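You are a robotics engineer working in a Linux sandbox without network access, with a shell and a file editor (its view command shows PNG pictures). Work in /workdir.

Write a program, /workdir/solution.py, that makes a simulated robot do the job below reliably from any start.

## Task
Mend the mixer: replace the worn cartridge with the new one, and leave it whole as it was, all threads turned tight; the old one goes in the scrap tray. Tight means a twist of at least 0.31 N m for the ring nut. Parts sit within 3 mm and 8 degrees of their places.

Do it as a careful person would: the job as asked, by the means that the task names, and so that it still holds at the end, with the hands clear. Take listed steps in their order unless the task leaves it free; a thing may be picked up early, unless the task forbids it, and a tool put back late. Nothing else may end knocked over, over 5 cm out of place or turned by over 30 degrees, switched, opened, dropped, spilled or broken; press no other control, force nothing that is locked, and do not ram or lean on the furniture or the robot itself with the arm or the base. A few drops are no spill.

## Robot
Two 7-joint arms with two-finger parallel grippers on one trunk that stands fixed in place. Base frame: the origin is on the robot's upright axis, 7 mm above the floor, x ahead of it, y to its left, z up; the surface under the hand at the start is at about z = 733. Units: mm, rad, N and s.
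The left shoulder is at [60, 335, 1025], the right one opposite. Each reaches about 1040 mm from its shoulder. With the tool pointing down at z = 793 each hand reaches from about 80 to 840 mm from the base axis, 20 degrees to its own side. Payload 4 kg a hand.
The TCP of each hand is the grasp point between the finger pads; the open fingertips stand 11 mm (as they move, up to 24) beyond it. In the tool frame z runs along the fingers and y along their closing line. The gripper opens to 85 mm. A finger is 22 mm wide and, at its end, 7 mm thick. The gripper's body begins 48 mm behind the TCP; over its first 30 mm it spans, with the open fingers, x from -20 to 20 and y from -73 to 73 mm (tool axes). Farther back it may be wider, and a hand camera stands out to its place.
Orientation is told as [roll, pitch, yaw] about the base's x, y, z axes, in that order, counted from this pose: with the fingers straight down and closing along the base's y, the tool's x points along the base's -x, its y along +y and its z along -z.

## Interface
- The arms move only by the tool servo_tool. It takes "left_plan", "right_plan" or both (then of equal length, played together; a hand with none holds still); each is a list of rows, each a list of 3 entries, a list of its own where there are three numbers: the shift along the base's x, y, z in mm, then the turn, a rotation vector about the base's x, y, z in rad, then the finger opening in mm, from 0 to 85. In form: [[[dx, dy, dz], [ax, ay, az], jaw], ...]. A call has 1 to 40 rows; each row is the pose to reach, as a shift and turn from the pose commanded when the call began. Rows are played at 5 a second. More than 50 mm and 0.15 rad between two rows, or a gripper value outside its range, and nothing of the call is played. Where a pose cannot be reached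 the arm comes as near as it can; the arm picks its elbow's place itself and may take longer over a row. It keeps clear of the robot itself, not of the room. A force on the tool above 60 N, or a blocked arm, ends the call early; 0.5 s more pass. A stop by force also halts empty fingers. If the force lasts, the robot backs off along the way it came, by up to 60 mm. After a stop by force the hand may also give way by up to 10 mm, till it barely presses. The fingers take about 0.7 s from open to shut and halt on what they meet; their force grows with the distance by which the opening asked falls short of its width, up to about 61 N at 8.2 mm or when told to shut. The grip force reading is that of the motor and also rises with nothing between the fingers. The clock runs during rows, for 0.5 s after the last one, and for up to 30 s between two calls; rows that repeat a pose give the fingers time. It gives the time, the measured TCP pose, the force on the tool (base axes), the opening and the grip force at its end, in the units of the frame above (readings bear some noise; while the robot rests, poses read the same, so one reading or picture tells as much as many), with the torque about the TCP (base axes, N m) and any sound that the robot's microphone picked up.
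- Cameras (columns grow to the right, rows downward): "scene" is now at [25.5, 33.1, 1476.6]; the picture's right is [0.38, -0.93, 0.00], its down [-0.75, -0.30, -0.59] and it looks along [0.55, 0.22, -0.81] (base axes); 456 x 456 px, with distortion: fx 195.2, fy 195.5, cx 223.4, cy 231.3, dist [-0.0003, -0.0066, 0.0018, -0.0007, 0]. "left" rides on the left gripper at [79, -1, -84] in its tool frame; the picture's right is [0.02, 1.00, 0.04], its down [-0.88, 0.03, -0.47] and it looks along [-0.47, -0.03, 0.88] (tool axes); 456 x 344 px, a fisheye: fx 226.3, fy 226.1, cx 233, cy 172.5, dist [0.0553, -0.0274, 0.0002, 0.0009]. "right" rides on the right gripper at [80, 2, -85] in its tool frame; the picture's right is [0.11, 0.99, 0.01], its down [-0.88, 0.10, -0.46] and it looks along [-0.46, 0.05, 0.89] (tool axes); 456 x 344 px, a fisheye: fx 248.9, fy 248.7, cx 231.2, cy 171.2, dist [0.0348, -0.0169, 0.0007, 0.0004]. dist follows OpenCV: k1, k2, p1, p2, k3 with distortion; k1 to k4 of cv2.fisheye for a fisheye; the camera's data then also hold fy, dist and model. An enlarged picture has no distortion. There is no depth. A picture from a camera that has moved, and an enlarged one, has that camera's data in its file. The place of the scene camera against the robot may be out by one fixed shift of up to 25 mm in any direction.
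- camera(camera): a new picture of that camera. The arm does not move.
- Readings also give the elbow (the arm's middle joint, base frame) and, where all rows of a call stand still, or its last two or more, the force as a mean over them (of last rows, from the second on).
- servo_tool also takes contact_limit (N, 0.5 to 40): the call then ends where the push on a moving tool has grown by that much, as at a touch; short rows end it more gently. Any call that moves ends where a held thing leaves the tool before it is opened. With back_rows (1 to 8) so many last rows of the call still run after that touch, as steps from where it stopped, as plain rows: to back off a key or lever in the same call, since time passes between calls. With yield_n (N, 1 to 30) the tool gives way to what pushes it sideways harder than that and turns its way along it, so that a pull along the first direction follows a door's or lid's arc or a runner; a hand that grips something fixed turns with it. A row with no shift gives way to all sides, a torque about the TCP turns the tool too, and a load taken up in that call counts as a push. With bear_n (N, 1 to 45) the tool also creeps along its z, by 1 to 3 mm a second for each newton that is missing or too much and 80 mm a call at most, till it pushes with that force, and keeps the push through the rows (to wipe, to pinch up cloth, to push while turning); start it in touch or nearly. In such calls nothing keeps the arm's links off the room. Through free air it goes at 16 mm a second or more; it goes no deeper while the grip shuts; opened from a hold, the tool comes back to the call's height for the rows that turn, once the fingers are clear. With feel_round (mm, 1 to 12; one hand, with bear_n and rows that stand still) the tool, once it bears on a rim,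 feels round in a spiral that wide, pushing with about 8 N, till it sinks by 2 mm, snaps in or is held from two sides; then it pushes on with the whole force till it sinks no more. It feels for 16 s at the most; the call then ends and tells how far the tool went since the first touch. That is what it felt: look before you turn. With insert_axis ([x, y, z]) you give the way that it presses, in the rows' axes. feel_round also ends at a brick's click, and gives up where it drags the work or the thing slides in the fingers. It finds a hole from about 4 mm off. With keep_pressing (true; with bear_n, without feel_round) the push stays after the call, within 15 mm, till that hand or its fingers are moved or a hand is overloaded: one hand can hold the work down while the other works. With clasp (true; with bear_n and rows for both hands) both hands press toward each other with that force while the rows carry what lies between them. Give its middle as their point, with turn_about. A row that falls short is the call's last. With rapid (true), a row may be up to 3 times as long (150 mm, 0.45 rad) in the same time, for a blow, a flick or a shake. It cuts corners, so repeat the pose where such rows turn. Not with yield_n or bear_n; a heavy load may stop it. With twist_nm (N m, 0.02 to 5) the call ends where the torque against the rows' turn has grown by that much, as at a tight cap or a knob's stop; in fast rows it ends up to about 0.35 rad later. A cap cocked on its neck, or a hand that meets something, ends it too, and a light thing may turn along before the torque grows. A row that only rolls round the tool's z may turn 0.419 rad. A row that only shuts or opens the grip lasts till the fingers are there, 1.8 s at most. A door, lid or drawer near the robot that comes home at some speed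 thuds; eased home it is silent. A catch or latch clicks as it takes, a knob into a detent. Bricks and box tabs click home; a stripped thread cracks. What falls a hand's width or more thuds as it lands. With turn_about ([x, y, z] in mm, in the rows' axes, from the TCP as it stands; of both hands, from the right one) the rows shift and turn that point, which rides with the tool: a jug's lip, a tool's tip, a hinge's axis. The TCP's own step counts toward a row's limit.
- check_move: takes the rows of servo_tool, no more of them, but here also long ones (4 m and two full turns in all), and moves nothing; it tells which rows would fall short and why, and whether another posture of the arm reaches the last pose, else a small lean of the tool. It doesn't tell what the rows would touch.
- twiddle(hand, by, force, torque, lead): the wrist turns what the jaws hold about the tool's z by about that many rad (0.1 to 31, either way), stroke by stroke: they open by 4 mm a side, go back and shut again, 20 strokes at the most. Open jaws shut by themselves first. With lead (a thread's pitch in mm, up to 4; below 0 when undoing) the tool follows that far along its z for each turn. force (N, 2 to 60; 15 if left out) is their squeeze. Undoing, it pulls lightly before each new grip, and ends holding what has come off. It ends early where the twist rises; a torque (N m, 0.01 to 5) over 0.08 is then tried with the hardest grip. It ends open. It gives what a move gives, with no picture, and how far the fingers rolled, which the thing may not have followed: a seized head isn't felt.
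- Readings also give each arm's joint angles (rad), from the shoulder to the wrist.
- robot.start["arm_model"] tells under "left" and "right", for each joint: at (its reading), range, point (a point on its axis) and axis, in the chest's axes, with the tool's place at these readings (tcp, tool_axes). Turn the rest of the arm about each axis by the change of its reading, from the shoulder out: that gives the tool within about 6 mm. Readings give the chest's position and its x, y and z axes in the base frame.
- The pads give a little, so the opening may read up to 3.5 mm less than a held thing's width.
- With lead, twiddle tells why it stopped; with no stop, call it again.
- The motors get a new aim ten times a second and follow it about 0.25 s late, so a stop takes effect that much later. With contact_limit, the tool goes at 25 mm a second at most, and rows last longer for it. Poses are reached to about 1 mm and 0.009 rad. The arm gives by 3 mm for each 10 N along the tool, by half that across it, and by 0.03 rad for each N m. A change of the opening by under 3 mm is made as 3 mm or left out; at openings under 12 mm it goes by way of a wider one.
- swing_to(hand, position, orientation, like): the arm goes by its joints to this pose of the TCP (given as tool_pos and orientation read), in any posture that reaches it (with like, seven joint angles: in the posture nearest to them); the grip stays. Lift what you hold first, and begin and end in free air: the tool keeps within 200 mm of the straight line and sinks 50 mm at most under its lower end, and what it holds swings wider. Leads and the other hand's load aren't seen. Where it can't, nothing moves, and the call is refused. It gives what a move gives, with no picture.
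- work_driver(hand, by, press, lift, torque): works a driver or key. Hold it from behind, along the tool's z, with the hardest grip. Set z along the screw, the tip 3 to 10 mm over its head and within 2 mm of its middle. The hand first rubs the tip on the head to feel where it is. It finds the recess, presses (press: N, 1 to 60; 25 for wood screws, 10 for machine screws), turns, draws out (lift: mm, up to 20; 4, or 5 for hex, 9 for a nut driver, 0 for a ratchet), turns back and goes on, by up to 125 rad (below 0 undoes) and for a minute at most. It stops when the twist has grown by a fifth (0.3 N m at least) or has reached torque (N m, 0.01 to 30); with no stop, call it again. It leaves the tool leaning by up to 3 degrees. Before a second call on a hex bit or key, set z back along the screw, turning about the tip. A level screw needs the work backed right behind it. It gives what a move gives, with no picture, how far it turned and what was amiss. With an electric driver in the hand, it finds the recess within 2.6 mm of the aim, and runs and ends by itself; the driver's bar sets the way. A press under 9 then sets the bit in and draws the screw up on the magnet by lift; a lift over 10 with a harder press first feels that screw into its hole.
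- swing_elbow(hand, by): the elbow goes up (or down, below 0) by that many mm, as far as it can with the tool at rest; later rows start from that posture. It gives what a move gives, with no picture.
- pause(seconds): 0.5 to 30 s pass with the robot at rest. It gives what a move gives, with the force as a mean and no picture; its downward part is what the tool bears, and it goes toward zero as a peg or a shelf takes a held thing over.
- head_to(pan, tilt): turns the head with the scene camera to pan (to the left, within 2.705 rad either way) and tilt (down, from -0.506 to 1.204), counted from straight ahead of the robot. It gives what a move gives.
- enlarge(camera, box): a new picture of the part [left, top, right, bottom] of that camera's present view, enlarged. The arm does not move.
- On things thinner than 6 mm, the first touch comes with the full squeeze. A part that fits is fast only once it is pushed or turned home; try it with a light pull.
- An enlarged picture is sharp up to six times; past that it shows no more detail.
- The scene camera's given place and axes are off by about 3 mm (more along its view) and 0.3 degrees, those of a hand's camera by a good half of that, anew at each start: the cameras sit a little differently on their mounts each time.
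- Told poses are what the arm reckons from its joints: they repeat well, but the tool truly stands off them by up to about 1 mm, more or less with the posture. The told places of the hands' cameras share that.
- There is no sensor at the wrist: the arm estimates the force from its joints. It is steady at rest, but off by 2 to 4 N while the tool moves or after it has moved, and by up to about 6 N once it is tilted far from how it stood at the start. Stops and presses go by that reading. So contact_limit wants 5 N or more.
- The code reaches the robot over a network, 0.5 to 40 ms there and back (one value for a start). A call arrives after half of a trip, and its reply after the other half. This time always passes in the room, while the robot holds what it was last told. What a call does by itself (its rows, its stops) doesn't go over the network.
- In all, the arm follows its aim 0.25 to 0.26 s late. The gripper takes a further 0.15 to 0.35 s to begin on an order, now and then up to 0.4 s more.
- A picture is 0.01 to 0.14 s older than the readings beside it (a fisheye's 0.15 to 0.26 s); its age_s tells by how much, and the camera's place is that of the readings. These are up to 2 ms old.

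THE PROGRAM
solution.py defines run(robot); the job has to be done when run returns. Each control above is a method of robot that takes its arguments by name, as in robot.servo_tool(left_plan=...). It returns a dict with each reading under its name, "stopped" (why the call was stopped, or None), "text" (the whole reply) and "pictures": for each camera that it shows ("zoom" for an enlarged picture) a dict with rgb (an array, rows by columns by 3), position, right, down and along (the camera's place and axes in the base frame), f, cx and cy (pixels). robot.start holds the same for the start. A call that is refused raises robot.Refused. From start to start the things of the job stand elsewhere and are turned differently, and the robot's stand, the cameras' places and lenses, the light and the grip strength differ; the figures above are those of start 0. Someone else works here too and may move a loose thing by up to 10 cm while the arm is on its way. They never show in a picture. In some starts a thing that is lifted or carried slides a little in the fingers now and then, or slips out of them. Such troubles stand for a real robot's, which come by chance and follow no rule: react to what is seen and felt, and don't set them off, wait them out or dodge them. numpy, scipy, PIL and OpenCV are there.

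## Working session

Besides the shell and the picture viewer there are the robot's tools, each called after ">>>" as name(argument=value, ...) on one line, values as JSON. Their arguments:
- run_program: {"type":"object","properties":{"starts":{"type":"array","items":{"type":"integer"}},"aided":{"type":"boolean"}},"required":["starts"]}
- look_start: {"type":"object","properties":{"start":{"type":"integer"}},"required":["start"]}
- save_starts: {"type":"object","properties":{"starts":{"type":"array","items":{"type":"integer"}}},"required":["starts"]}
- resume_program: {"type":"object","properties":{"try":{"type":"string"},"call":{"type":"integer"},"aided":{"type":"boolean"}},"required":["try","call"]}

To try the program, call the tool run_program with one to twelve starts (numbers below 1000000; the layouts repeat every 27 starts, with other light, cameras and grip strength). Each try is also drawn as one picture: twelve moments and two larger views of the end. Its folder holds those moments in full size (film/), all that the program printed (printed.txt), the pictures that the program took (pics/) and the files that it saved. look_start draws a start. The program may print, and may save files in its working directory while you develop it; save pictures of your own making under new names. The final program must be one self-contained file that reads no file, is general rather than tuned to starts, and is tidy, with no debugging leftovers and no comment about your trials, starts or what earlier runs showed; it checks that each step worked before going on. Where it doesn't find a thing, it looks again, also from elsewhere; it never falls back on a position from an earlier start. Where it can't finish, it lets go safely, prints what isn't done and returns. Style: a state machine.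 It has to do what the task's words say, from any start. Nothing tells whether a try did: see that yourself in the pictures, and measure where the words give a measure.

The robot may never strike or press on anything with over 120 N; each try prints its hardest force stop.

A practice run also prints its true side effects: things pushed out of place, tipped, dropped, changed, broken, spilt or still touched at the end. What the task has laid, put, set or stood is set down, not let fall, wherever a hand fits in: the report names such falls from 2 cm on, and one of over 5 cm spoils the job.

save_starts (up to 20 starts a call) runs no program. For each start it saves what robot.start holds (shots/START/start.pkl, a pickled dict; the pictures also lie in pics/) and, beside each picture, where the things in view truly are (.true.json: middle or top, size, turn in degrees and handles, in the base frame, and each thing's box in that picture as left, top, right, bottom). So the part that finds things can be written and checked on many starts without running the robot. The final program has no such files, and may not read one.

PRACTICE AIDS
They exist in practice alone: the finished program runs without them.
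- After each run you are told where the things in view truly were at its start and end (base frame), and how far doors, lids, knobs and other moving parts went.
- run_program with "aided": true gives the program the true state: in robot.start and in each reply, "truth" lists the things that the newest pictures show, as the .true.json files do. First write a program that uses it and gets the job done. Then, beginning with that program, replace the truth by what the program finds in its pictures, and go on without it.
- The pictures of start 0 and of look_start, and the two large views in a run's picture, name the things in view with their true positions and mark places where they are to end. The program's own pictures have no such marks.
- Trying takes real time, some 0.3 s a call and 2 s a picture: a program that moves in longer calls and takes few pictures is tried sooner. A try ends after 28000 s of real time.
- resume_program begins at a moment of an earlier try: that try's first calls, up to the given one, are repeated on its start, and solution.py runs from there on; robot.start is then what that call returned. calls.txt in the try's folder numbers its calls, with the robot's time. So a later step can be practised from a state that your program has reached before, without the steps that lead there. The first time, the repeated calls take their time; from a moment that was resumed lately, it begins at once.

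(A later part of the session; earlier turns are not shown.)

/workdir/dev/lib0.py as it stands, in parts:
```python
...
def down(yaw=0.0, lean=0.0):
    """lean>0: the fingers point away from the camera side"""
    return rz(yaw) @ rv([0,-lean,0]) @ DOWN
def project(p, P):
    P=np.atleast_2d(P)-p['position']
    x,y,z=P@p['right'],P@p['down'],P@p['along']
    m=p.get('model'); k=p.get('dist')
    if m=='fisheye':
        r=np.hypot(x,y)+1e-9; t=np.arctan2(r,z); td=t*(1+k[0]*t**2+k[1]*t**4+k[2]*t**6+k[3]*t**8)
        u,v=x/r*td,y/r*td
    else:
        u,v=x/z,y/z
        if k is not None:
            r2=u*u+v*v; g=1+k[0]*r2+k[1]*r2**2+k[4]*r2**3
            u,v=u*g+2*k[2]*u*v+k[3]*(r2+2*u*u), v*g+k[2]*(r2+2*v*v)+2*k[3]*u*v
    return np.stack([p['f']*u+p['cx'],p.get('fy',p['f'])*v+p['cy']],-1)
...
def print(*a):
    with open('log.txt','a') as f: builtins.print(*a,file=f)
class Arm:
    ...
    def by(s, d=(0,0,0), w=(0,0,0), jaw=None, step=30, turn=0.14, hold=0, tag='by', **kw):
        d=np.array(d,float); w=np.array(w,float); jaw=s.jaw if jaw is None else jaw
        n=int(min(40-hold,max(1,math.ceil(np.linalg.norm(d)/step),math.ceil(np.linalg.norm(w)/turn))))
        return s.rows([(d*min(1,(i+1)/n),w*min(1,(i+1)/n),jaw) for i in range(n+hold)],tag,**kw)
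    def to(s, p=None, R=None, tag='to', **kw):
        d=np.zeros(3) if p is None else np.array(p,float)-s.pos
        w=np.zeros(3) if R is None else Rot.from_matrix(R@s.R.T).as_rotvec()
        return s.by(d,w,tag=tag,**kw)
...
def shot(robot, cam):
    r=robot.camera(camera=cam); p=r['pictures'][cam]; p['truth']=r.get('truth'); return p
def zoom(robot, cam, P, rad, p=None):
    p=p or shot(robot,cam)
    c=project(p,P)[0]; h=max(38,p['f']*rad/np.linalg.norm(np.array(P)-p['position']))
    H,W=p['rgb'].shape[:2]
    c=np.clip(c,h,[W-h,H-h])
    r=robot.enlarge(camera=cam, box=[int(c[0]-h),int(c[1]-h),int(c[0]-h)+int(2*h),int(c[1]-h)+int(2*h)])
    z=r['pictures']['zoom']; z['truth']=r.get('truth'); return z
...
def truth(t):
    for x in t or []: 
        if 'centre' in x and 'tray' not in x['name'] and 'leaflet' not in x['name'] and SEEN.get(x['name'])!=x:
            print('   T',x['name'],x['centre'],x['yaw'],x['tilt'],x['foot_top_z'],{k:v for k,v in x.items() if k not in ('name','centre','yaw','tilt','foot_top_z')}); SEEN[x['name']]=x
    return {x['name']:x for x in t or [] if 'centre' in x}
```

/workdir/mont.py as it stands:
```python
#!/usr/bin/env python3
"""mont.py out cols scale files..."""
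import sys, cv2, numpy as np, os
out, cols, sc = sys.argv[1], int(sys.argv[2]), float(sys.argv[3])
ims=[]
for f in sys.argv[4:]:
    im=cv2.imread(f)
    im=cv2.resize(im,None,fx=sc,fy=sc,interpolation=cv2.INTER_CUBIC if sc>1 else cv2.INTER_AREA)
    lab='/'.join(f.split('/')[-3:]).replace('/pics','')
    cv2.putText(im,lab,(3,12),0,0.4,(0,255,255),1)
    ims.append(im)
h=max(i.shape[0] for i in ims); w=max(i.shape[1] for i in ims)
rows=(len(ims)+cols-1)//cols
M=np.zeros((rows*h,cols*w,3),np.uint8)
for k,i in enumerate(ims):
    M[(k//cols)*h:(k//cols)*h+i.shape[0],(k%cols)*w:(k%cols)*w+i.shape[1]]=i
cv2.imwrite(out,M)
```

```bash
cd /workdir; cat runs/012*/log.txt | grep -v "T [nsmdw]" | cut -c1-300 | sed 's/grip.*q7//'; tail -2 runs/012*/calls.txt
```

```text
jaw l t 293.1 [625.5 111.6 864.1] [-0.002, 0.004, -0.082] F [ 2.4 -0.8  0.7] T [0.21 0.38 0.02] gap 56.8  2.236  
by l t 297.5 [626.6 111.2 864.3] [0.002, 0.002, -1.731] F [0.4 0.7 1.1] T [0.04 0.12 0.11] gap 56.8  -1.318  
jaw l t 299.2 [626.1 111.6 864. ] [-0.002, 0.004, -1.731] F [-2.1  0.8  1.7] T [-0.04  0.13  0.  ] gap 45.6  -1.319  
by l t 305.7 [626.1 111.5 862.9] [0.002, 0.007, 0.047] F [-3.  -1.8 -0.2] T [ 0.66  0.16 -0.08] gap 45.6  2.693  
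jaw l t 307.3 [626.3 111.8 863.8] [0.0, 0.005, 0.052] F [ 0.2 -0.7 -0.5] T [0.39 0.06 0.05] gap 56.0  2.688  
by l t 312.5 [626.4 111.3 863.6] [0.0, 0.003, -1.143] F [1.1 0.2 0.6] T [0.21 0.3  0.13] gap 56.0  -1.815  
jaw l t 314.2 [626.2 111.2 863.7] [0.002, 0.003, -1.143] F [ 1.9 -0.2  0.3] T [0.28 0.73 0.  ] gap 45.6  -1.815  
by l t 320.8 [626.4 111.8 862.7] [0.001, 0.002, 0.639] F [0.5 1.4 0.5] T [0.57 0.59 0.07] gap 45.6  2.29  
jaw l t 322.7 [626.4 111.8 862.7] [0.002, 0.002, 0.64] F [ 1.2 -0.4  0.6] T [0.24 0.37 0.09] gap 56.4  2.288  
by l t 327.6 [625.9 110.6 863.6] [0.004, 0.004, -0.957] F [ 1.7 -0.4  0.6] T [ 0.24  0.36 -0.04] gap 56.4  -1.984  
jaw l t 329.2 [626.3 111.  863.8] [0.007, 0.008, -0.956] F [-0.3  0.   1.4] T [ 0.54 -0.2   0.12] gap 45.6  -1.99  
by l t 332.9 [626.  111.7 862.9] [0.002, 0.002, -3.119] F [2.4 0.2 0.3] T [ 0.1   0.28 -0.43] gap 45.6  0.037 stopped in row 16 (left hand): the torque grew by the amount asked; th 
stopped in row 16 (left hand): the torque grew by the amount asked; the commanded pose is now the measured one
   T ring nut [626.0, 112.0, 844.0] -121.0 0 [838.0, 851.0] {'size': [45.0, 45.0, 13.0]}
by l t 334.2 [626.  111.7 862.9] [0.002, 0.002, -3.131] F [ 1.1 -1.5  1.2] T [0.44 0.3  0.83] gap 45.6  0.047  
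by l t 335.6 [626.  111.7 862.9] [0.002, 0.002, 3.122] F [ 1.2 -1.2  0.3] T [0.35 0.24 0.62] gap 45.6  0.073  
by l t 336.9 [626.  111.7 862.9] [0.002, 0.002, 3.082] F [ 1.7 -0.3  0.3] T [0.18 0.25 0.62] gap 45.6  0.11  
by l t 338.2 [625.9 111.7 862.9] [0.002, 0.002, 3.042] F [0.8 0.  0.4] T [0.16 0.25 0.57] gap 45.6  0.145  
by l t 339.6 [626.1 111.7 862.9] [0.002, 0.002, 2.997] F [ 1.3 -0.7  0.7] T [0.13 0.26 0.34] gap 45.2  0.185  
by l t 340.9 [626.  111.7 862.9] [0.0, 0.002, 2.964] F [ 1.  -0.9  0.4] T [0.26 0.22 0.43] gap 45.2  0.215  
by l t 342.2 [626.  111.7 862.9] [0.0, 0.002, 2.929] F [ 0.6 -1.3  0.5] T [0.37 0.08 0.66] gap 44.8  0.246  
by l t 343.6 [625.9 111.7 862.9] [0.0, 0.002, 2.889] F [ 0.8 -1.9  0.4] T [0.54 0.34 0.65] gap 45.2  0.281  
by l t 344.9 [626.  111.7 862.9] [0.002, 0.003, 2.85] F [ 0.6 -1.4  0.4] T [ 0.29 -0.01  0.8 ] gap 45.2  0.326  
by l t 346.2 [625.9 111.8 862.9] [0.0, 0.003, 2.815] F [ 0.1 -1.1  0.9] T [-0.07  0.29  1.08] gap 45.2  0.358  
by l t 347.6 [625.8 111.8 862.8] [0.0, 0.003, 2.772] F [-0.1 -1.4  1.1] T [ 0.28 -0.05  0.86] gap 45.2  0.396  
by l t 348.9 [625.7 111.9 862.8] [0.0, 0.004, 2.735] F [ 0.5 -0.8  1.5] T [-0.02  0.1   0.78] gap 45.2  0.429  
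by l t 350.2 [625.6 111.9 862.8] [0.0, 0.005, 2.693] F [ 0.7 -0.7  1.3] T [0.37 0.12 0.84] gap 45.6  0.468  
by l t 351.5 [625.6 111.9 862.7] [0.0, 0.005, 2.649] F [ 0.  -0.5  1.2] T [ 0.37 -0.1   0.82] gap 45.6  0.506  
by l t 352.9 [625.6 112.  862.7] [-0.002, 0.005, 2.608] F [-0.3 -0.3  1.2] T [ 0.17 -0.01  0.59] gap 45.6  0.543  
by l t 354.2 [625.6 112.  862.7] [0.001, 0.002, 2.562] F [ 0.  -0.3  1.6] T [-0.05  0.37  0.72] gap 45.6  0.581  
by l t 355.5 [625.6 112.1 862.7] [0.0, 0.004, 2.52] F [ 0.2 -0.5  1.2] T [0.17 0.21 0.78] gap 45.6  0.62  
by l t 356.9 [625.5 112.1 862.7] [0.0, 0.004, 2.48] F [ 0.4 -0.6  0.8] T [0.07 0.33 0.42] gap 45.2  0.656  
by l t 358.2 [625.5 112.2 862.8] [0.0, 0.004, 2.433] F [ 0.5 -0.6  0.3] T [0.27 0.14 0.36] gap 45.2  0.696  
by l t 359.5 [625.9 111.8 862.8] [-0.002, 0.003, 2.405] F [0.9 1.6 1.1] T [0.03 0.39 0.52] gap 44.8  0.721  
   T ring nut [626.0, 112.0, 844.0] -133.0 0 [838.0, 851.0] {'size': [45.0, 45.0, 13.0]}
jaw l t 361.1 [625.9 111.8 862.9] [-0.002, 0.003, 2.386] F [ 0.5 -0.3  1. ] T [0.37 0.31 0.06] gap 60.0  0.737  
to l t 362.3 [625.2 111.4 930.3] [-0.002, 0.003, 2.386] F [ 0.8 -1.2  0.2] T [0.36 0.23 0.04] gap 60.0  0.703  
220 361.1 s camera
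221 362.3 s servo_tool
```

View /workdir/tmp/a.png

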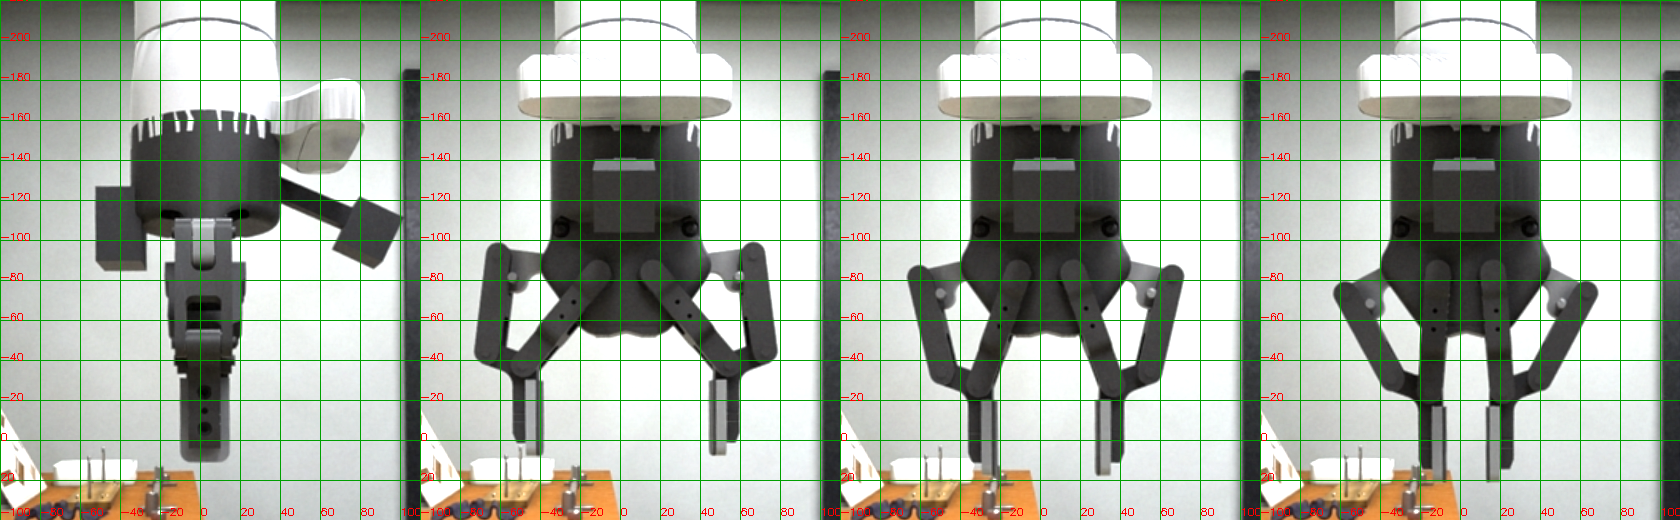

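```bash
cd /workdir
cat > tmp/h.py <<'EOF'
import sys,json; sys.path.insert(0,'dev')
from lib0 import project, np, cv2
import glob
def load(f):
    f=glob.glob(f)[0]
    z={k:(np.array(v) if isinstance(v,list) else v) for k,v in json.load(open(f[:-4]+'.json')).items()}; z['rgb']=cv2.imread(f)[...,::-1]; return z
ims=[]
for f,z0 in [('runs/004*/pics/008_zoom.png',90),('runs/005*/pics/031_zoom.png',85),('runs/007*/pics/111_zoom.png',85),('runs/009*/pics/139_zoom.png',85),('runs/009*/pics/171_zoom.png',160),('runs/009*/pics/164_zoom.png',90)]:
    z=load(f)
    c=np.array([626.2,111.7,740.4]); d=c-z['position']; d[2]=0; d/=np.linalg.norm(d); ax=np.array([d[1],-d[0],0])
    k=8
    u,v=np.meshgrid(np.arange(-32,32,1/k),np.arange(z0+65,z0,-1/k))
    P=c+u.reshape(-1,1)*ax+v.reshape(-1,1)*np.array([0,0,1])
    uv=project(z,P).astype(np.float32).reshape(*u.shape,2)
    im=cv2.remap(z['rgb'][...,::-1].copy(),uv[...,0],uv[...,1],cv2.INTER_LINEAR)
    im=(255*(im/255)**0.6).astype(np.uint8); o=im.copy()
    for a in range(-30,31,5):
        cv2.line(o,((a+32)*k,0),((a+32)*k,520),(0,255,0),1); cv2.putText(im,str(a),((a+32)*k,515),0,0.35,(0,0,255))
    for a in range(z0,z0+65,5):
        cv2.line(o,(0,(z0+65-a)*k),(520,(z0+65-a)*k),(0,255,0),1); cv2.putText(im,str(a),(0,(z0+65-a)*k),0,0.35,(0,0,255))
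    ims.append(cv2.addWeighted(im,0.75,o,0.25,0)); print(z['position']-c)
cv2.imwrite('tmp/a.png',np.vstack([np.hstack(ims[:3]),np.hstack(ims[3:])]))
EOF
python3 tmp/h.py
```

```text
[-161.8 -222.5  157.7]
[-214.5 -155.5  175. ]
[-214.5 -155.1  174.6]
[-214.4 -155.2  174.6]
[-214.4 -155.2  174.6]
[-214.4 -155.3  174.7]
```

View /workdir/tmp/a.png

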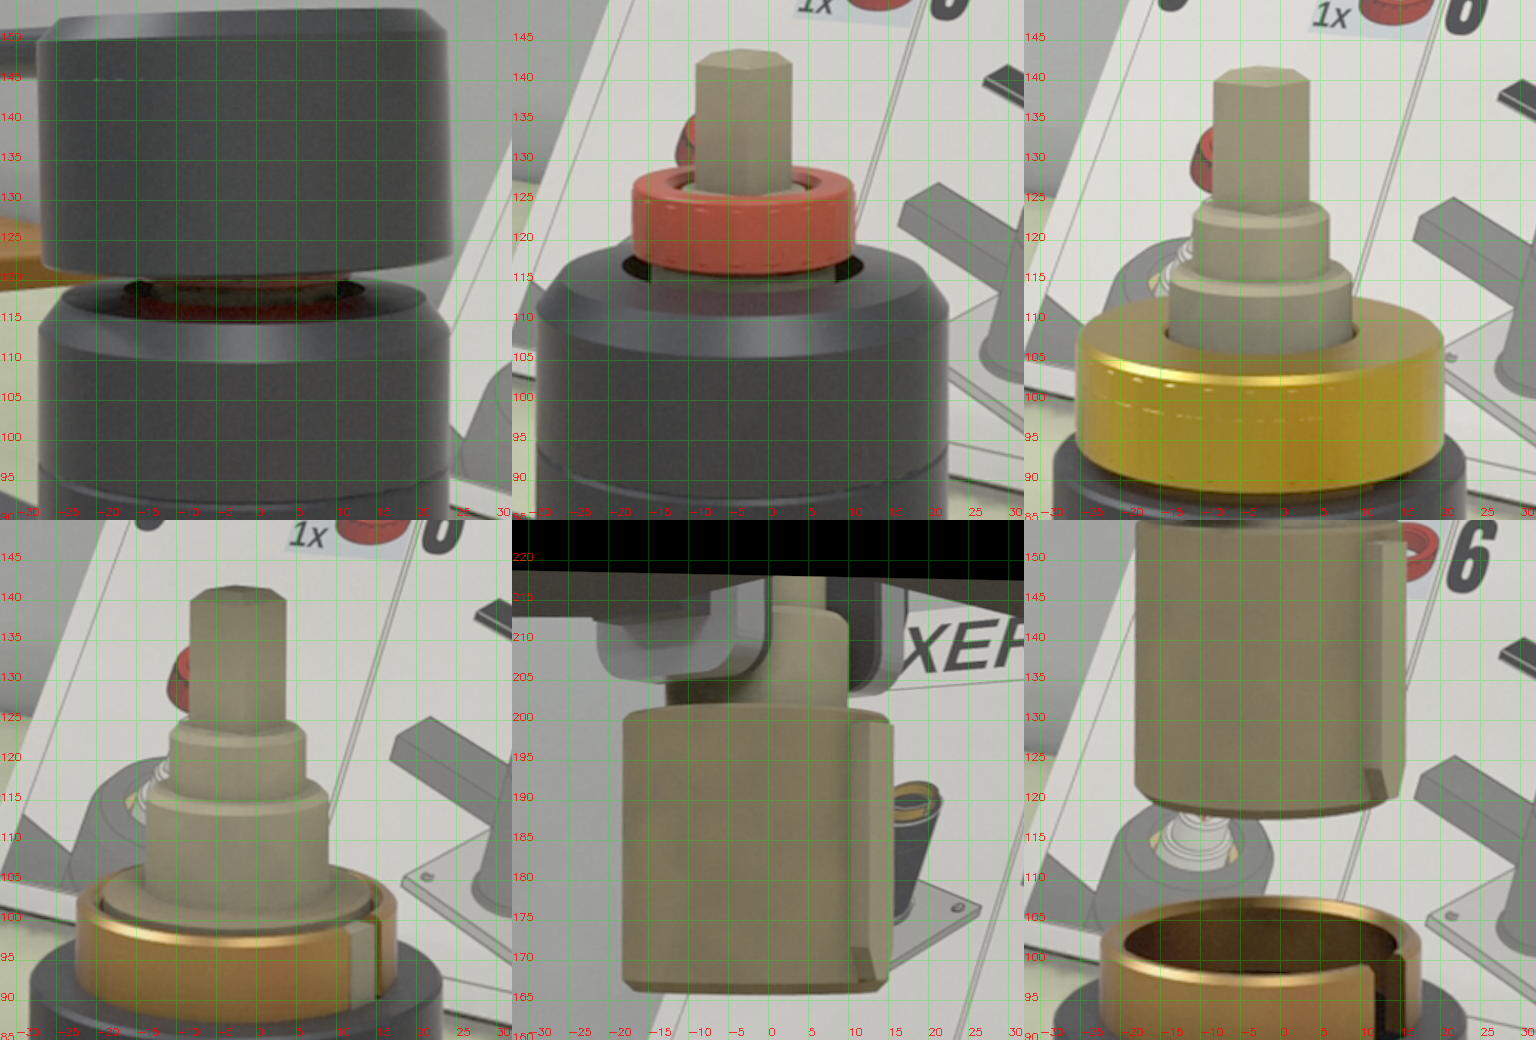

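>>> save_starts(starts=[30,36,57,63])

```text
shots/30: start.pkl, pics/000_scene.true.json, pics/000_right.true.json, pics/000_left.true.json
shots/36: start.pkl, pics/000_scene.true.json, pics/000_right.true.json, pics/000_left.true.json
shots/57: start.pkl, pics/000_scene.true.json, pics/000_right.true.json, pics/000_left.true.json
shots/63: start.pkl, pics/000_scene.true.json, pics/000_right.true.json, pics/000_left.true.json
```

```bash
cd /workdir && python3 - <<'EOF'
import json,pickle,numpy as np
for i in [3,30,57,9,36,63]:
    T={}
    for c in ('scene','left','right'):
        for t in json.load(open(f'shots/{i}/pics/000_{c}.true.json')):
            if 'centre' in t: T[t['name']]=t
    print(i,[(k[:5],v['centre'],v['yaw'],v['size'][0]) for k,v in T.items()])
for i in list(range(14)):
    s=pickle.load(open(f'shots/{i}/start.pkl','rb')); p=s['pictures']['left']
    L=[t for c in ('scene','left','right') for t in json.load(open(f'shots/{i}/pics/000_{c}.true.json')) if 'leaflet' in t['name'] and 'tap' in t['name']]
    print(i,p['f'],p.get('model'),p['rgb'].shape,np.round(p['position']-s['left_tool_pos']),np.round(p['along'],2),s['pictures']['scene']['f'],[(l['centre'],l['size'],l['yaw']) for l in L[:1]])
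EOF
```

```text
3 []
30 []
57 []
9 []
36 []
63 []Traceback (most recent call last):
  File "<stdin>", line 10, in <module>
TypeError: string indices must be integers, not 'str'
```

```bash
cd /workdir && python3 - <<'EOF'
import json,pickle,numpy as np
def th(i,c):
    d=json.load(open(f'shots/{i}/pics/000_{c}.true.json')); return d['things']
print(json.load(open(f'shots/0/pics/000_left.true.json')).keys())
for i in [3,30,57,9,36,63]:
    T={}
    for c in ('scene','left','right'):
        for t in th(i,c):
            if 'centre' in t: T[t['name']]=t
    print(i,[(k[:5],v['centre'],v['yaw'],v['size'][0]) for k,v in T.items()])
for i in list(range(14)):
    s=pickle.load(open(f'shots/{i}/start.pkl','rb')); p=s['pictures']['left']
    L=[t for c in ('scene','left','right') for t in th(i,c) if 'leaflet' in t['name'] and 'tap' in t['name']]
    print(i,p['f'],p.get('model'),p['rgb'].shape,np.round(p['position']-s['left_tool_pos']),np.round(p['along'],2),s['pictures']['scene']['f'],[(l['centre'],l['size'],l['yaw']) for l in L[:1]])
EOF
```

```text
dict_keys(['time_s', 'things'])
3 [('new c', [571.0, -33.0, 778.0], 13.0, 35.0), ('mixer', [701.0, 96.0, 874.0], -96.0, 111.0), ('dome ', [698.0, 66.0, 847.0], -96.0, 49.0), ('scrap', [581.0, -167.0, 756.0], -170.0, 128.0)]
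30 [('new c', [571.0, -33.0, 778.0], 13.0, 35.0), ('mixer', [701.0, 96.0, 874.0], -96.0, 111.0), ('dome ', [698.0, 66.0, 847.0], -96.0, 49.0), ('scrap', [581.0, -167.0, 756.0], -170.0, 128.0)]
57 [('new c', [571.0, -33.0, 778.0], 13.0, 35.0), ('mixer', [701.0, 96.0, 874.0], -96.0, 111.0), ('dome ', [698.0, 66.0, 847.0], -96.0, 49.0), ('scrap', [581.0, -167.0, 756.0], -170.0, 128.0)]
9 [('new c', [475.0, 128.0, 776.0], -49.0, 36.0), ('mixer', [627.0, 143.0, 874.0], -92.0, 113.0), ('dome ', [626.0, 112.0, 846.0], -92.0, 50.0), ('scrap', [529.0, -93.0, 754.0], -111.0, 122.0)]
36 [('new c', [475.0, 128.0, 776.0], -49.0, 36.0), ('mixer', [627.0, 143.0, 874.0], -92.0, 113.0), ('dome ', [626.0, 112.0, 846.0], -92.0, 50.0), ('scrap', [529.0, -93.0, 754.0], -111.0, 122.0)]
63 [('new c', [475.0, 128.0, 776.0], -49.0, 36.0), ('mixer', [627.0, 143.0, 874.0], -92.0, 113.0), ('dome ', [626.0, 112.0, 846.0], -92.0, 50.0), ('scrap', [529.0, -93.0, 754.0], -111.0, 122.0)]
0 226.3 fisheye (344, 456, 3) [-78.  -1.  84.] [ 0.47 -0.03 -0.88] 195.2 []
1 233.3 fisheye (344, 456, 3) [-75.   4.  86.] [ 0.36  0.   -0.93] 236.1 []
2 229.0 fisheye (344, 456, 3) [-79.  -5.  87.] [ 0.39  0.01 -0.92] 247.1 []
3 224.5 fisheye (344, 456, 3) [-80.  -5.  80.] [ 0.4  -0.06 -0.91] 236.5 []
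4 248.0 fisheye (344, 456, 3) [-81.   1.  86.] [ 0.44  0.06 -0.9 ] 184.4 []
5 254.2 fisheye (344, 456, 3) [-75.   5.  85.] [ 0.38 -0.05 -0.93] 220.9 []
6 241.5 fisheye (344, 456, 3) [-81.   5.  81.] [ 0.41 -0.02 -0.91] 253.1 []
7 245.8 fisheye (344, 456, 3) [-82.   1.  82.] [ 0.47  0.06 -0.88] 192.2 []
8 238.0 fisheye (344, 456, 3) [-73.  -2.  80.] [ 0.39  0.01 -0.92] 202.0 []
9 235.1 fisheye (344, 456, 3) [-81.  -0.  81.] [ 0.47 -0.02 -0.88] 258.1 []
10 250.9 fisheye (344, 456, 3) [-75.  -4.  84.] [ 0.45 -0.04 -0.89] 238.0 []
11 239.8 fisheye (344, 456, 3) [-78.  -3.  82.] [ 0.36  0.07 -0.93] 207.1 []
12 247.3 fisheye (344, 456, 3) [-78.   0.  80.] [ 0.44 -0.04 -0.9 ] 217.8 []
13 232.3 fisheye (344, 456, 3) [-76.  -2.  80.] [ 0.5  -0.03 -0.86] 232.6 []
```

```bash
cd /workdir && cat > dev/e1.py <<'EOF'
def run(robot):
    A={n:Arm(robot,n) for n in ('left','right')}
    T=truth(robot.start['truth']); D={'truth':T,'start':robot.start}
    c=np.array(T['dome cover']['centre']); yaw=np.radians(T['mixer lever']['yaw']+180)
    top=T['mixer lever']['foot_top_z'][1]
    def keep(k,p,a):
        p['tcp'],p['R'],p['gap']=a.pos,a.R,a.gap; D[k]=p; T.update(truth(p['truth'])); return p
    for n,a in A.items():
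        for s in (-1,1):
            keep(f'finger_{n}_{s}',zoom(robot,n,a.pos+a.R@[3,s*44,-6],27,robot.start['pictures'][n]),a)
    for n,a in A.items():
        a.to([470,a.pos[1],1100],down(0,0.4))
        keep('survey_'+n,shot(robot,n),a)
    n='left' if c[1]>0 else 'right'; a=A[n]; o=A['right' if c[1]>0 else 'left']
    o.to([330,-450 if n=='left' else 450,1100],down(0,0))
    def go(p,yaw,lean=0):
        for k in range(2):
            y0=np.arctan2(-a.R[0,1],a.R[1,1]); d=(yaw-y0+np.pi)%(2*np.pi)-np.pi
            S=np.array([60,335 if n=='left' else -335]); az=lambda q:np.arctan2(q[1]-S[1],q[0]-S[0])
            q=a.q[6]-d+az(p)-az(a.pos)
            if abs(q)>3.14 and k==0:
                a.by(w=[0,0,d+2*np.pi*np.sign(q)],turn=0.145)
            else: break
        a.to(p,down(yaw,lean))
    a.to(None,down(0))
    go([c[0]-70,c[1],top+110],np.pi,0.0)
    keep('over',shot(robot,n),a)
    go([c[0],c[1],top+45],yaw)
    p=keep('hover',shot(robot,n),a)
    keep('hover_zoom',zoom(robot,n,[c[0],c[1],top-20],50,p),a)
    keep('hover_wide',zoom(robot,n,[c[0],c[1],top-50],90,p),a)
    go([c[0],c[1],top+45],yaw+np.pi/2)
    p=keep('hover2',shot(robot,n),a)
    keep('hover2_zoom',zoom(robot,n,[c[0],c[1],top-20],50,p),a)
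    keep('hover2_wide',zoom(robot,n,[c[0],c[1]+25,top-50],100,p),a)
    pickle.dump(D,open('data.pkl','wb'))
EOF
cat dev/lib0.py dev/e1.py > solution.py
```

```text
(no output)
```

>>> run_program(starts=[0,1,3,5,6,7,8,9,12], aided=true)

```text
start 0: the program ran to its end; ended at 19 s after 20 calls; force stops 0; side effects: none; picture: runs/014_start0/film.png
truly, at the start (base frame, mm): new cartridge middle [726.0, 388.0, 769.0], turned -31.0 degrees; mixer lever middle [646.0, 460.0, 868.0], turned -84.0 degrees; dome cover middle [649.0, 429.0, 840.0], turned -84.0 degrees; scrap tray top [511.0, 220.0, 737.0], turned -85.0 degrees; scrap tray middle [511.0, 220.0, 746.0], turned -85.0 degrees
truly, at the end (base frame, mm): new cartridge middle [726.0, 388.0, 769.0], turned -31.0 degrees; mixer lever middle [646.0, 460.0, 868.0], turned -84.0 degrees; dome cover middle [649.0, 429.0, 840.0], turned -84.0 degrees; scrap tray top [511.0, 220.0, 737.0], turned -85.0 degrees; scrap tray middle [511.0, 220.0, 746.0], turned -85.0 degrees; tap leaflet middle [981.0, 416.0, 860.0], turned -84.0 degrees

start 1: the program ran to its end; ended at 20 s after 21 calls; force stops 0; side effects: none; picture: runs/014_start1/film.png
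truly, at the start (base frame, mm): new cartridge middle [731.0, 19.0, 783.0], turned -36.0 degrees; mixer lever middle [691.0, 154.0, 879.0], turned -87.0 degrees; dome cover middle [692.0, 124.0, 852.0], turned -87.0 degrees; scrap tray top [699.0, -256.0, 752.0], turned -137.0 degrees
truly, at the end (base frame, mm): new cartridge middle [731.0, 19.0, 783.0], turned -36.0 degrees; mixer lever middle [691.0, 154.0, 879.0], turned -87.0 degrees; dome cover middle [692.0, 124.0, 852.0], turned -87.0 degrees; scrap tray top [699.0, -256.0, 752.0], turned -137.0 degrees; tap leaflet middle [941.0, 237.0, 889.0], turned -102.0 degrees; scrap tray middle [699.0, -256.0, 762.0], turned -137.0 degrees

start 3: the program ran to its end; ended at 21 s after 21 calls; force stops 0; side effects: none; picture: runs/014_start3/film.png
truly, at the start (base frame, mm): new cartridge middle [571.0, -33.0, 778.0], turned 13.0 degrees; mixer lever middle [701.0, 96.0, 874.0], turned -96.0 degrees; dome cover middle [698.0, 66.0, 847.0], turned -96.0 degrees; scrap tray top [581.0, -167.0, 747.0], turned -170.0 degrees; scrap tray middle [581.0, -167.0, 756.0], turned -170.0 degrees
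truly, at the end (base frame, mm): new cartridge middle [571.0, -33.0, 778.0], turned 13.0 degrees; mixer lever middle [701.0, 96.0, 874.0], turned -96.0 degrees; dome cover middle [698.0, 66.0, 847.0], turned -96.0 degrees; scrap tray top [581.0, -167.0, 747.0], turned -170.0 degrees; tap leaflet middle [938.0, -8.0, 872.0], turned -83.0 degrees; scrap tray middle [581.0, -167.0, 756.0], turned -170.0 degrees

start 5: the program ran to its end; ended at 19 s after 20 calls; force stops 0; side effects: none; picture: runs/014_start5/film.png
truly, at the start (base frame, mm): new cartridge middle [501.0, 117.0, 770.0], turned -125.0 degrees; mixer lever middle [638.0, 78.0, 867.0], turned -95.0 degrees; dome cover middle [635.0, 48.0, 839.0], turned -95.0 degrees; scrap tray top [511.0, -147.0, 739.0], turned 48.0 degrees; scrap tray middle [511.0, -147.0, 749.0], turned 48.0 degrees
truly, at the end (base frame, mm): new cartridge middle [501.0, 117.0, 770.0], turned -125.0 degrees; mixer lever middle [638.0, 78.0, 867.0], turned -95.0 degrees; dome cover middle [635.0, 48.0, 839.0], turned -95.0 degrees; scrap tray top [511.0, -147.0, 739.0], turned 48.0 degrees; tap leaflet middle [811.0, 77.0, 878.0], turned -99.0 degrees; scrap tray middle [511.0, -147.0, 749.0], turned 48.0 degrees

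start 6: the program ran to its end; ended at 12 s after 21 calls; force stops 0; side effects: none; picture: runs/014_start6/film.png
truly, at the start (base frame, mm): new cartridge middle [728.0, -106.0, 770.0], turned -142.0 degrees; mixer lever middle [628.0, -72.0, 870.0], turned -84.0 degrees; dome cover middle [632.0, -103.0, 842.0], turned -84.0 degrees; scrap tray top [692.0, -292.0, 738.0], turned -44.0 degrees
truly, at the end (base frame, mm): new cartridge middle [728.0, -106.0, 770.0], turned -142.0 degrees; mixer lever middle [628.0, -72.0, 870.0], turned -84.0 degrees; dome cover middle [632.0, -103.0, 842.0], turned -84.0 degrees; scrap tray top [692.0, -292.0, 738.0], turned -44.0 degrees; scrap tray middle [692.0, -292.0, 747.0], turned -44.0 degrees

start 7: the program ran to its end; ended at 19 s after 21 calls; force stops 0; side effects: none; picture: runs/014_start7/film.png
truly, at the start (base frame, mm): new cartridge middle [544.0, -267.0, 783.0], turned -64.0 degrees; mixer lever middle [666.0, -293.0, 884.0], turned -84.0 degrees; dome cover middle [669.0, -324.0, 855.0], turned -84.0 degrees; scrap tray top [633.0, -523.0, 749.0], turned -65.0 degrees; scrap tray middle [633.0, -523.0, 759.0], turned -65.0 degrees
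truly, at the end (base frame, mm): new cartridge middle [544.0, -267.0, 783.0], turned -64.0 degrees; mixer lever middle [666.0, -293.0, 884.0], turned -84.0 degrees; dome cover middle [669.0, -324.0, 855.0], turned -84.0 degrees; scrap tray top [633.0, -523.0, 749.0], turned -65.0 degrees; tap leaflet middle [859.0, -275.0, 880.0], turned -86.0 degrees; scrap tray middle [633.0, -523.0, 759.0], turned -65.0 degrees

start 8: the program ran to its end; ended at 16 s after 20 calls; force stops 0; side effects: none; picture: runs/014_start8/film.png
truly, at the start (base frame, mm): new cartridge middle [511.0, 18.0, 772.0], turned -30.0 degrees; mixer lever middle [726.0, 202.0, 868.0], turned -97.0 degrees; dome cover middle [723.0, 171.0, 841.0], turned -97.0 degrees; scrap tray top [766.0, -161.0, 740.0], turned -125.0 degrees
truly, at the end (base frame, mm): new cartridge middle [511.0, 18.0, 772.0], turned -30.0 degrees; mixer lever middle [726.0, 202.0, 868.0], turned -97.0 degrees; dome cover middle [723.0, 171.0, 841.0], turned -97.0 degrees; scrap tray top [766.0, -161.0, 740.0], turned -125.0 degrees; tap leaflet middle [931.0, 228.0, 865.0], turned -110.0 degrees; scrap tray middle [766.0, -161.0, 750.0], turned -125.0 degrees

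start 9: the program ran to its end; ended at 19 s after 20 calls; force stops 0; side effects: none; picture: runs/014_start9/film.png
truly, at the start (base frame, mm): new cartridge middle [475.0, 128.0, 776.0], turned -49.0 degrees; mixer lever middle [627.0, 143.0, 874.0], turned -92.0 degrees; dome cover middle [626.0, 112.0, 846.0], turned -92.0 degrees; scrap tray top [529.0, -93.0, 744.0], turned -111.0 degrees; scrap tray middle [529.0, -93.0, 754.0], turned -111.0 degrees
truly, at the end (base frame, mm): new cartridge middle [475.0, 128.0, 776.0], turned -49.0 degrees; mixer lever middle [627.0, 143.0, 874.0], turned -92.0 degrees; dome cover middle [626.0, 112.0, 846.0], turned -92.0 degrees; scrap tray top [529.0, -93.0, 744.0], turned -111.0 degrees; scrap tray middle [529.0, -93.0, 754.0], turned -111.0 degrees; tap leaflet middle [971.0, 166.0, 882.0], turned -91.0 degrees

start 12: the program ran to its end; ended at 19 s after 20 calls; force stops 0; side effects: none; picture: runs/014_start12/film.png
truly, at the start (base frame, mm): new cartridge middle [659.0, 69.0, 768.0], turned -136.0 degrees; mixer lever middle [694.0, 225.0, 864.0], turned -88.0 degrees; dome cover middle [696.0, 195.0, 837.0], turned -88.0 degrees; scrap tray top [708.0, -160.0, 737.0], turned -53.0 degrees
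truly, at the end (base frame, mm): new cartridge middle [659.0, 69.0, 768.0], turned -136.0 degrees; mixer lever middle [694.0, 225.0, 864.0], turned -88.0 degrees; dome cover middle [696.0, 195.0, 837.0], turned -88.0 degrees; scrap tray top [708.0, -160.0, 737.0], turned -53.0 degrees; tap leaflet middle [929.0, 104.0, 875.0], turned -82.0 degrees; scrap tray middle [708.0, -160.0, 748.0], turned -53.0 degrees
```

```bash
cd /workdir; grep -h "reach" runs/01[3-9]*/log.txt runs/02*/log.txt | cut -c1-60,120-330; python3 mont.py tmp/a.png 4 0.9 runs/013*/pics/00[12]_zoom.png runs/016*/pics/00[12]_zoom.png $(for r in 016 017 018 019; do ls runs/$r*/pics/*{left,right}.png | sort | tail -3 | head -1; done)
```

```text
by r t 9.2 [ 469.2 -324.5 1099.5] [-0.002, -0.009, 0.924] F  3.058  {'right hand out of reach, approached as far as the arm can': 'row 7 (row 7: joint 6, 7 at its end (1 is at the shoulder); short by 1.0 mm and 0.07 rad)'}
to r t 9.9 [ 468.8 -323.2 1098.3] [-0.002, -0.007, 0.932] F  3.061  {'right hand out of reach, approached as far as the arm can': 'row 1 (row 1: joint 6, 7 at its end (1 is at the shoulder); short by 15.0 mm and 0.14 rad)'}
to r t 10.7 [ 478.2 -308.7 1087.3] [-0.007, -0.007, 0.974] F7 3.063  {'right hand out of reach, approached as far as the arm can': 'row 1 (row 1: joint 6, 7 at its end (1 is at the shoulder); short by 9.0 mm and 0.035 rad)'}
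to r t 11.4 [ 477.4 -307.4 1086.7] [-0.009, -0.009, 0.974] F.058  {'right hand out of reach, approached as far as the arm can': 'row 1 (row 1: joint 6, 7 at its end (1 is at the shoulder); short by 16.0 mm and 0.122 rad)'}
to r t 10.3 [ 510.5 -398.7 1071.4] [0.003, -0.004, -1.0] F [058  {'right hand out of reach, approached as far as the arm can': 'row 8 (row 8: joint 6, 7 at its end (1 is at the shoulder); short by 6.0 mm and 0.087 rad)'}
by r t 11.1 [ 509.8 -399.7 1071.3] [0.012, 0.0, -1.009] F [06  {'right hand out of reach, approached as far as the arm can': 'row 1 (row 1: joint 6, 7 at its end (1 is at the shoulder); short by 1.0 mm and 0.14 rad)'}
to l t 15.1 [699.9 173.3 953.9] [0.0, 0.007, 2.039] F [1.7 1'left hand out of reach, approached as far as the arm can': 'row 9 (row 9: joint 1 at its end (1 is at the shoulder); short by 4.0 mm and 0.07 rad)'}
to l t 16.1 [702.1 174.1 950.4] [0.0, 0.007, 2.166] F [-0.9   {'left hand out of reach, approached as far as the arm can': 'row 2 (row 2: joint 1 at its end (1 is at the shoulder); short by 4.0 mm and 0.122 rad)'}grep: runs/02*/log.txt: No such file or directory
ls: cannot access 'runs/016*/pics/*left.png': No such file or directory
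ls: cannot access 'runs/016*/pics/*right.png': No such file or directory
ls: cannot access 'runs/017*/pics/*left.png': No such file or directory
ls: cannot access 'runs/017*/pics/*right.png': No such file or directory
ls: cannot access 'runs/018*/pics/*left.png': No such file or directory
ls: cannot access 'runs/018*/pics/*right.png': No such file or directory
ls: cannot access 'runs/019*/pics/*left.png': No such file or directory
ls: cannot access 'runs/019*/pics/*right.png': No such file or directory
[ WARN:0@0.008] global loadsave.cpp:275 findDecoder imread_('runs/013*/pics/00[12]_zoom.png'): can't open/read file: check file path/integrity
Traceback (most recent call last):
  File "/workdir/mont.py", line 8, in <module>
    im=cv2.resize(im,None,fx=sc,fy=sc,interpolation=cv2.INTER_CUBIC if sc>1 else cv2.INTER_AREA)
cv2.error: OpenCV(4.12.0) /io/opencv/modules/imgproc/src/resize.cpp:4208: error: (-215:Assertion failed) !ssize.empty() in function 'resize'
```

View /workdir/tmp/a.png

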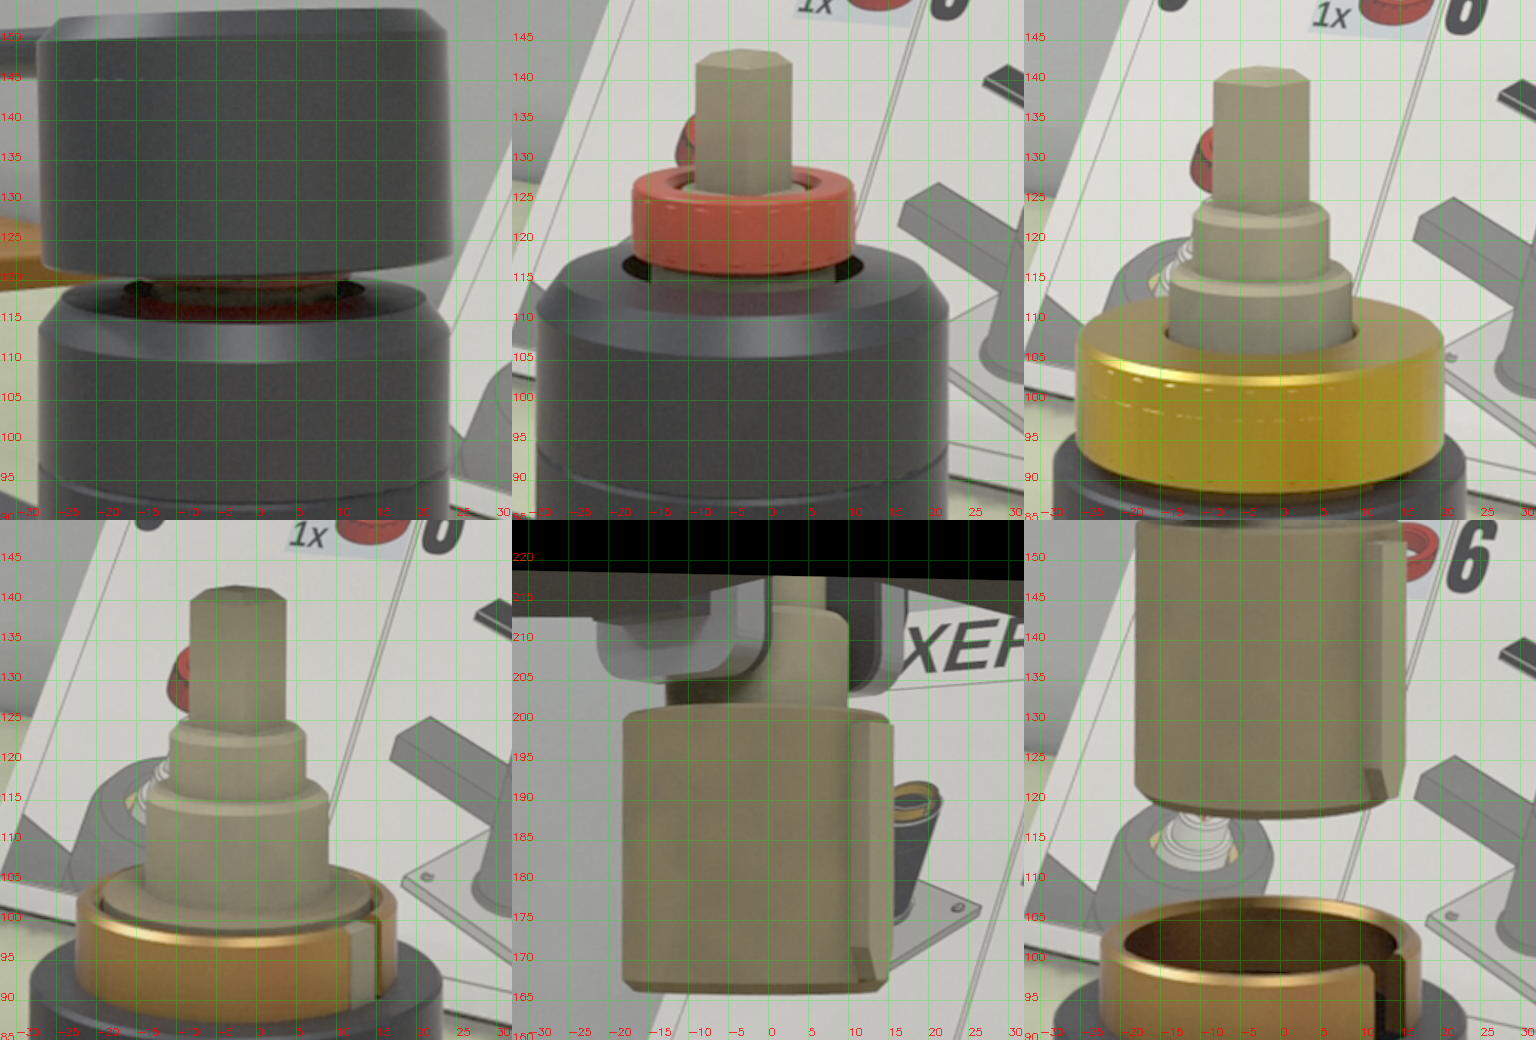

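```bash
cd /workdir && python3 - <<'EOF'
import pickle,numpy as np,cv2
for i in list(range(14))+[30,57]:
    s=pickle.load(open(f'shots/{i}/start.pkl','rb'))
    print(i,np.round(s['left_joint angles'],1),np.round(s['left_elbow']),np.round(s['right_joint angles'],1),np.round(s['right_elbow']))
rows=[]
D={i:pickle.load(open(f'runs/014_start{i}/data.pkl','rb')) for i in (0,5,8,12)}
rows.append(np.hstack([D[0]['finger_left_-1']['rgb'],D[0]['finger_left_1']['rgb'],D[5]['finger_right_-1']['rgb'],D[8]['finger_left_1']['rgb']]))
rows.append(np.hstack([D[5]['survey_left']['rgb'],D[5]['survey_right']['rgb'],D[5]['over']['rgb'],D[5]['hover']['rgb']]))
cv2.imwrite('tmp/a.png',(255*(np.vstack(rows)[...,::-1]/255)**0.7).astype(np.uint8))
EOF
```

```text
0 [ 0.1  0.2  0.5  1.4 -0.1  1.6 -2.7] [ 145.  331. 1437.] [ 0.9  0.4  0.1  1.3 -0.   1.4  2.3] [ 169. -200. 1410.]
1 [ 0.   0.2 -0.5  1.3  0.1  1.7  2.7] [ 146.  334. 1437.] [-0.1  0.3 -0.7  1.4  0.2  1.6  2.6] [ 162. -345. 1433.]
2 [-1.   0.4 -1.7  1.5  0.4  1.7  2.4] [ 146.  480. 1409.] [ 0.4  0.4 -0.3  1.2  0.1  1.6  2.5] [ 210. -280. 1415.]
3 [ 0.6  0.1 -0.1  1.4  0.   1.7  2.5] [  99.  312. 1443.] [-0.2  0.2 -0.7  1.5  0.2  1.4  2.6] [ 148. -357. 1435.]
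4 [-0.3  0.2 -0.4  1.5  0.1  1.4  3. ] [ 133.  359. 1438.] [ 0.8  0.3  0.   1.2 -0.   1.6  2.4] [ 157. -241. 1424.]
5 [-0.   0.3 -0.6  1.4  0.1  1.6  2.6] [ 165.  340. 1432.] [-0.1  0.3 -0.7  1.4  0.2  1.5  2.5] [ 190. -343. 1425.]
6 [ 0.3  0.3 -0.4  1.4  0.1  1.4  2.5] [ 196.  300. 1422.] [-0.9  0.4 -1.4  1.4  0.4  1.6  2.7] [ 153. -465. 1413.]
7 [ 0.7  0.5 -0.   0.8  0.   1.8  2.4] [ 231.  197. 1385.] [ 0.8  0.4  1.6  1.6 -0.4  1.5 -2.4] [ 180. -219. 1412.]
8 [ 2.2 -0.5  1.7  1.6  0.5  1.5  2.6] [ 177.  475. 1403.] [ 0.2  0.4 -0.4  1.3  0.1  1.5  2.5] [ 201. -304. 1420.]
9 [-0.8  0.5 -1.4  1.4  0.5  1.7  2.6] [ 193.  478. 1396.] [-0.1  0.3 -0.8  1.4  0.2  1.5  2.5] [ 192. -348. 1424.]
10 [ 0.1  0.2  0.5  1.4 -0.1  1.6 -2.7] [ 145.  331. 1437.] [ 0.8  0.4  0.   1.3 -0.   1.5  2.3] [ 163. -225. 1419.]
11 [ 0.   0.2 -0.5  1.3  0.1  1.6  2.7] [ 146.  334. 1437.] [ 0.   0.3 -0.5  1.4  0.1  1.5  2.6] [ 168. -332. 1432.]
12 [ 2.2 -0.5  1.7  1.6  0.5  1.5  2.6] [ 191.  476. 1397.] [ 0.1  0.3 -0.5  1.2  0.2  1.6  2.5] [ 192. -319. 1424.]
13 [ 2.3 -0.5  1.6  1.5  0.5  1.6  2.5] [ 202.  484. 1390.] [ 0.1  0.3 -0.6  1.4  0.2  1.5  2.5] [ 181. -330. 1428.]
30 [-0.4  0.4 -1.1  1.5  0.3  1.5  2.4] [ 190.  399. 1419.] [-0.1  0.2 -0.6  1.4  0.1  1.5  2.6] [ 159. -343. 1434.]
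57 [-0.1  0.2 -0.6  1.6  0.1  1.4  2.7] [ 147.  347. 1436.] [-0.   0.3 -0.7  1.4  0.2  1.5  2.5] [ 197. -339. 1423.]
```

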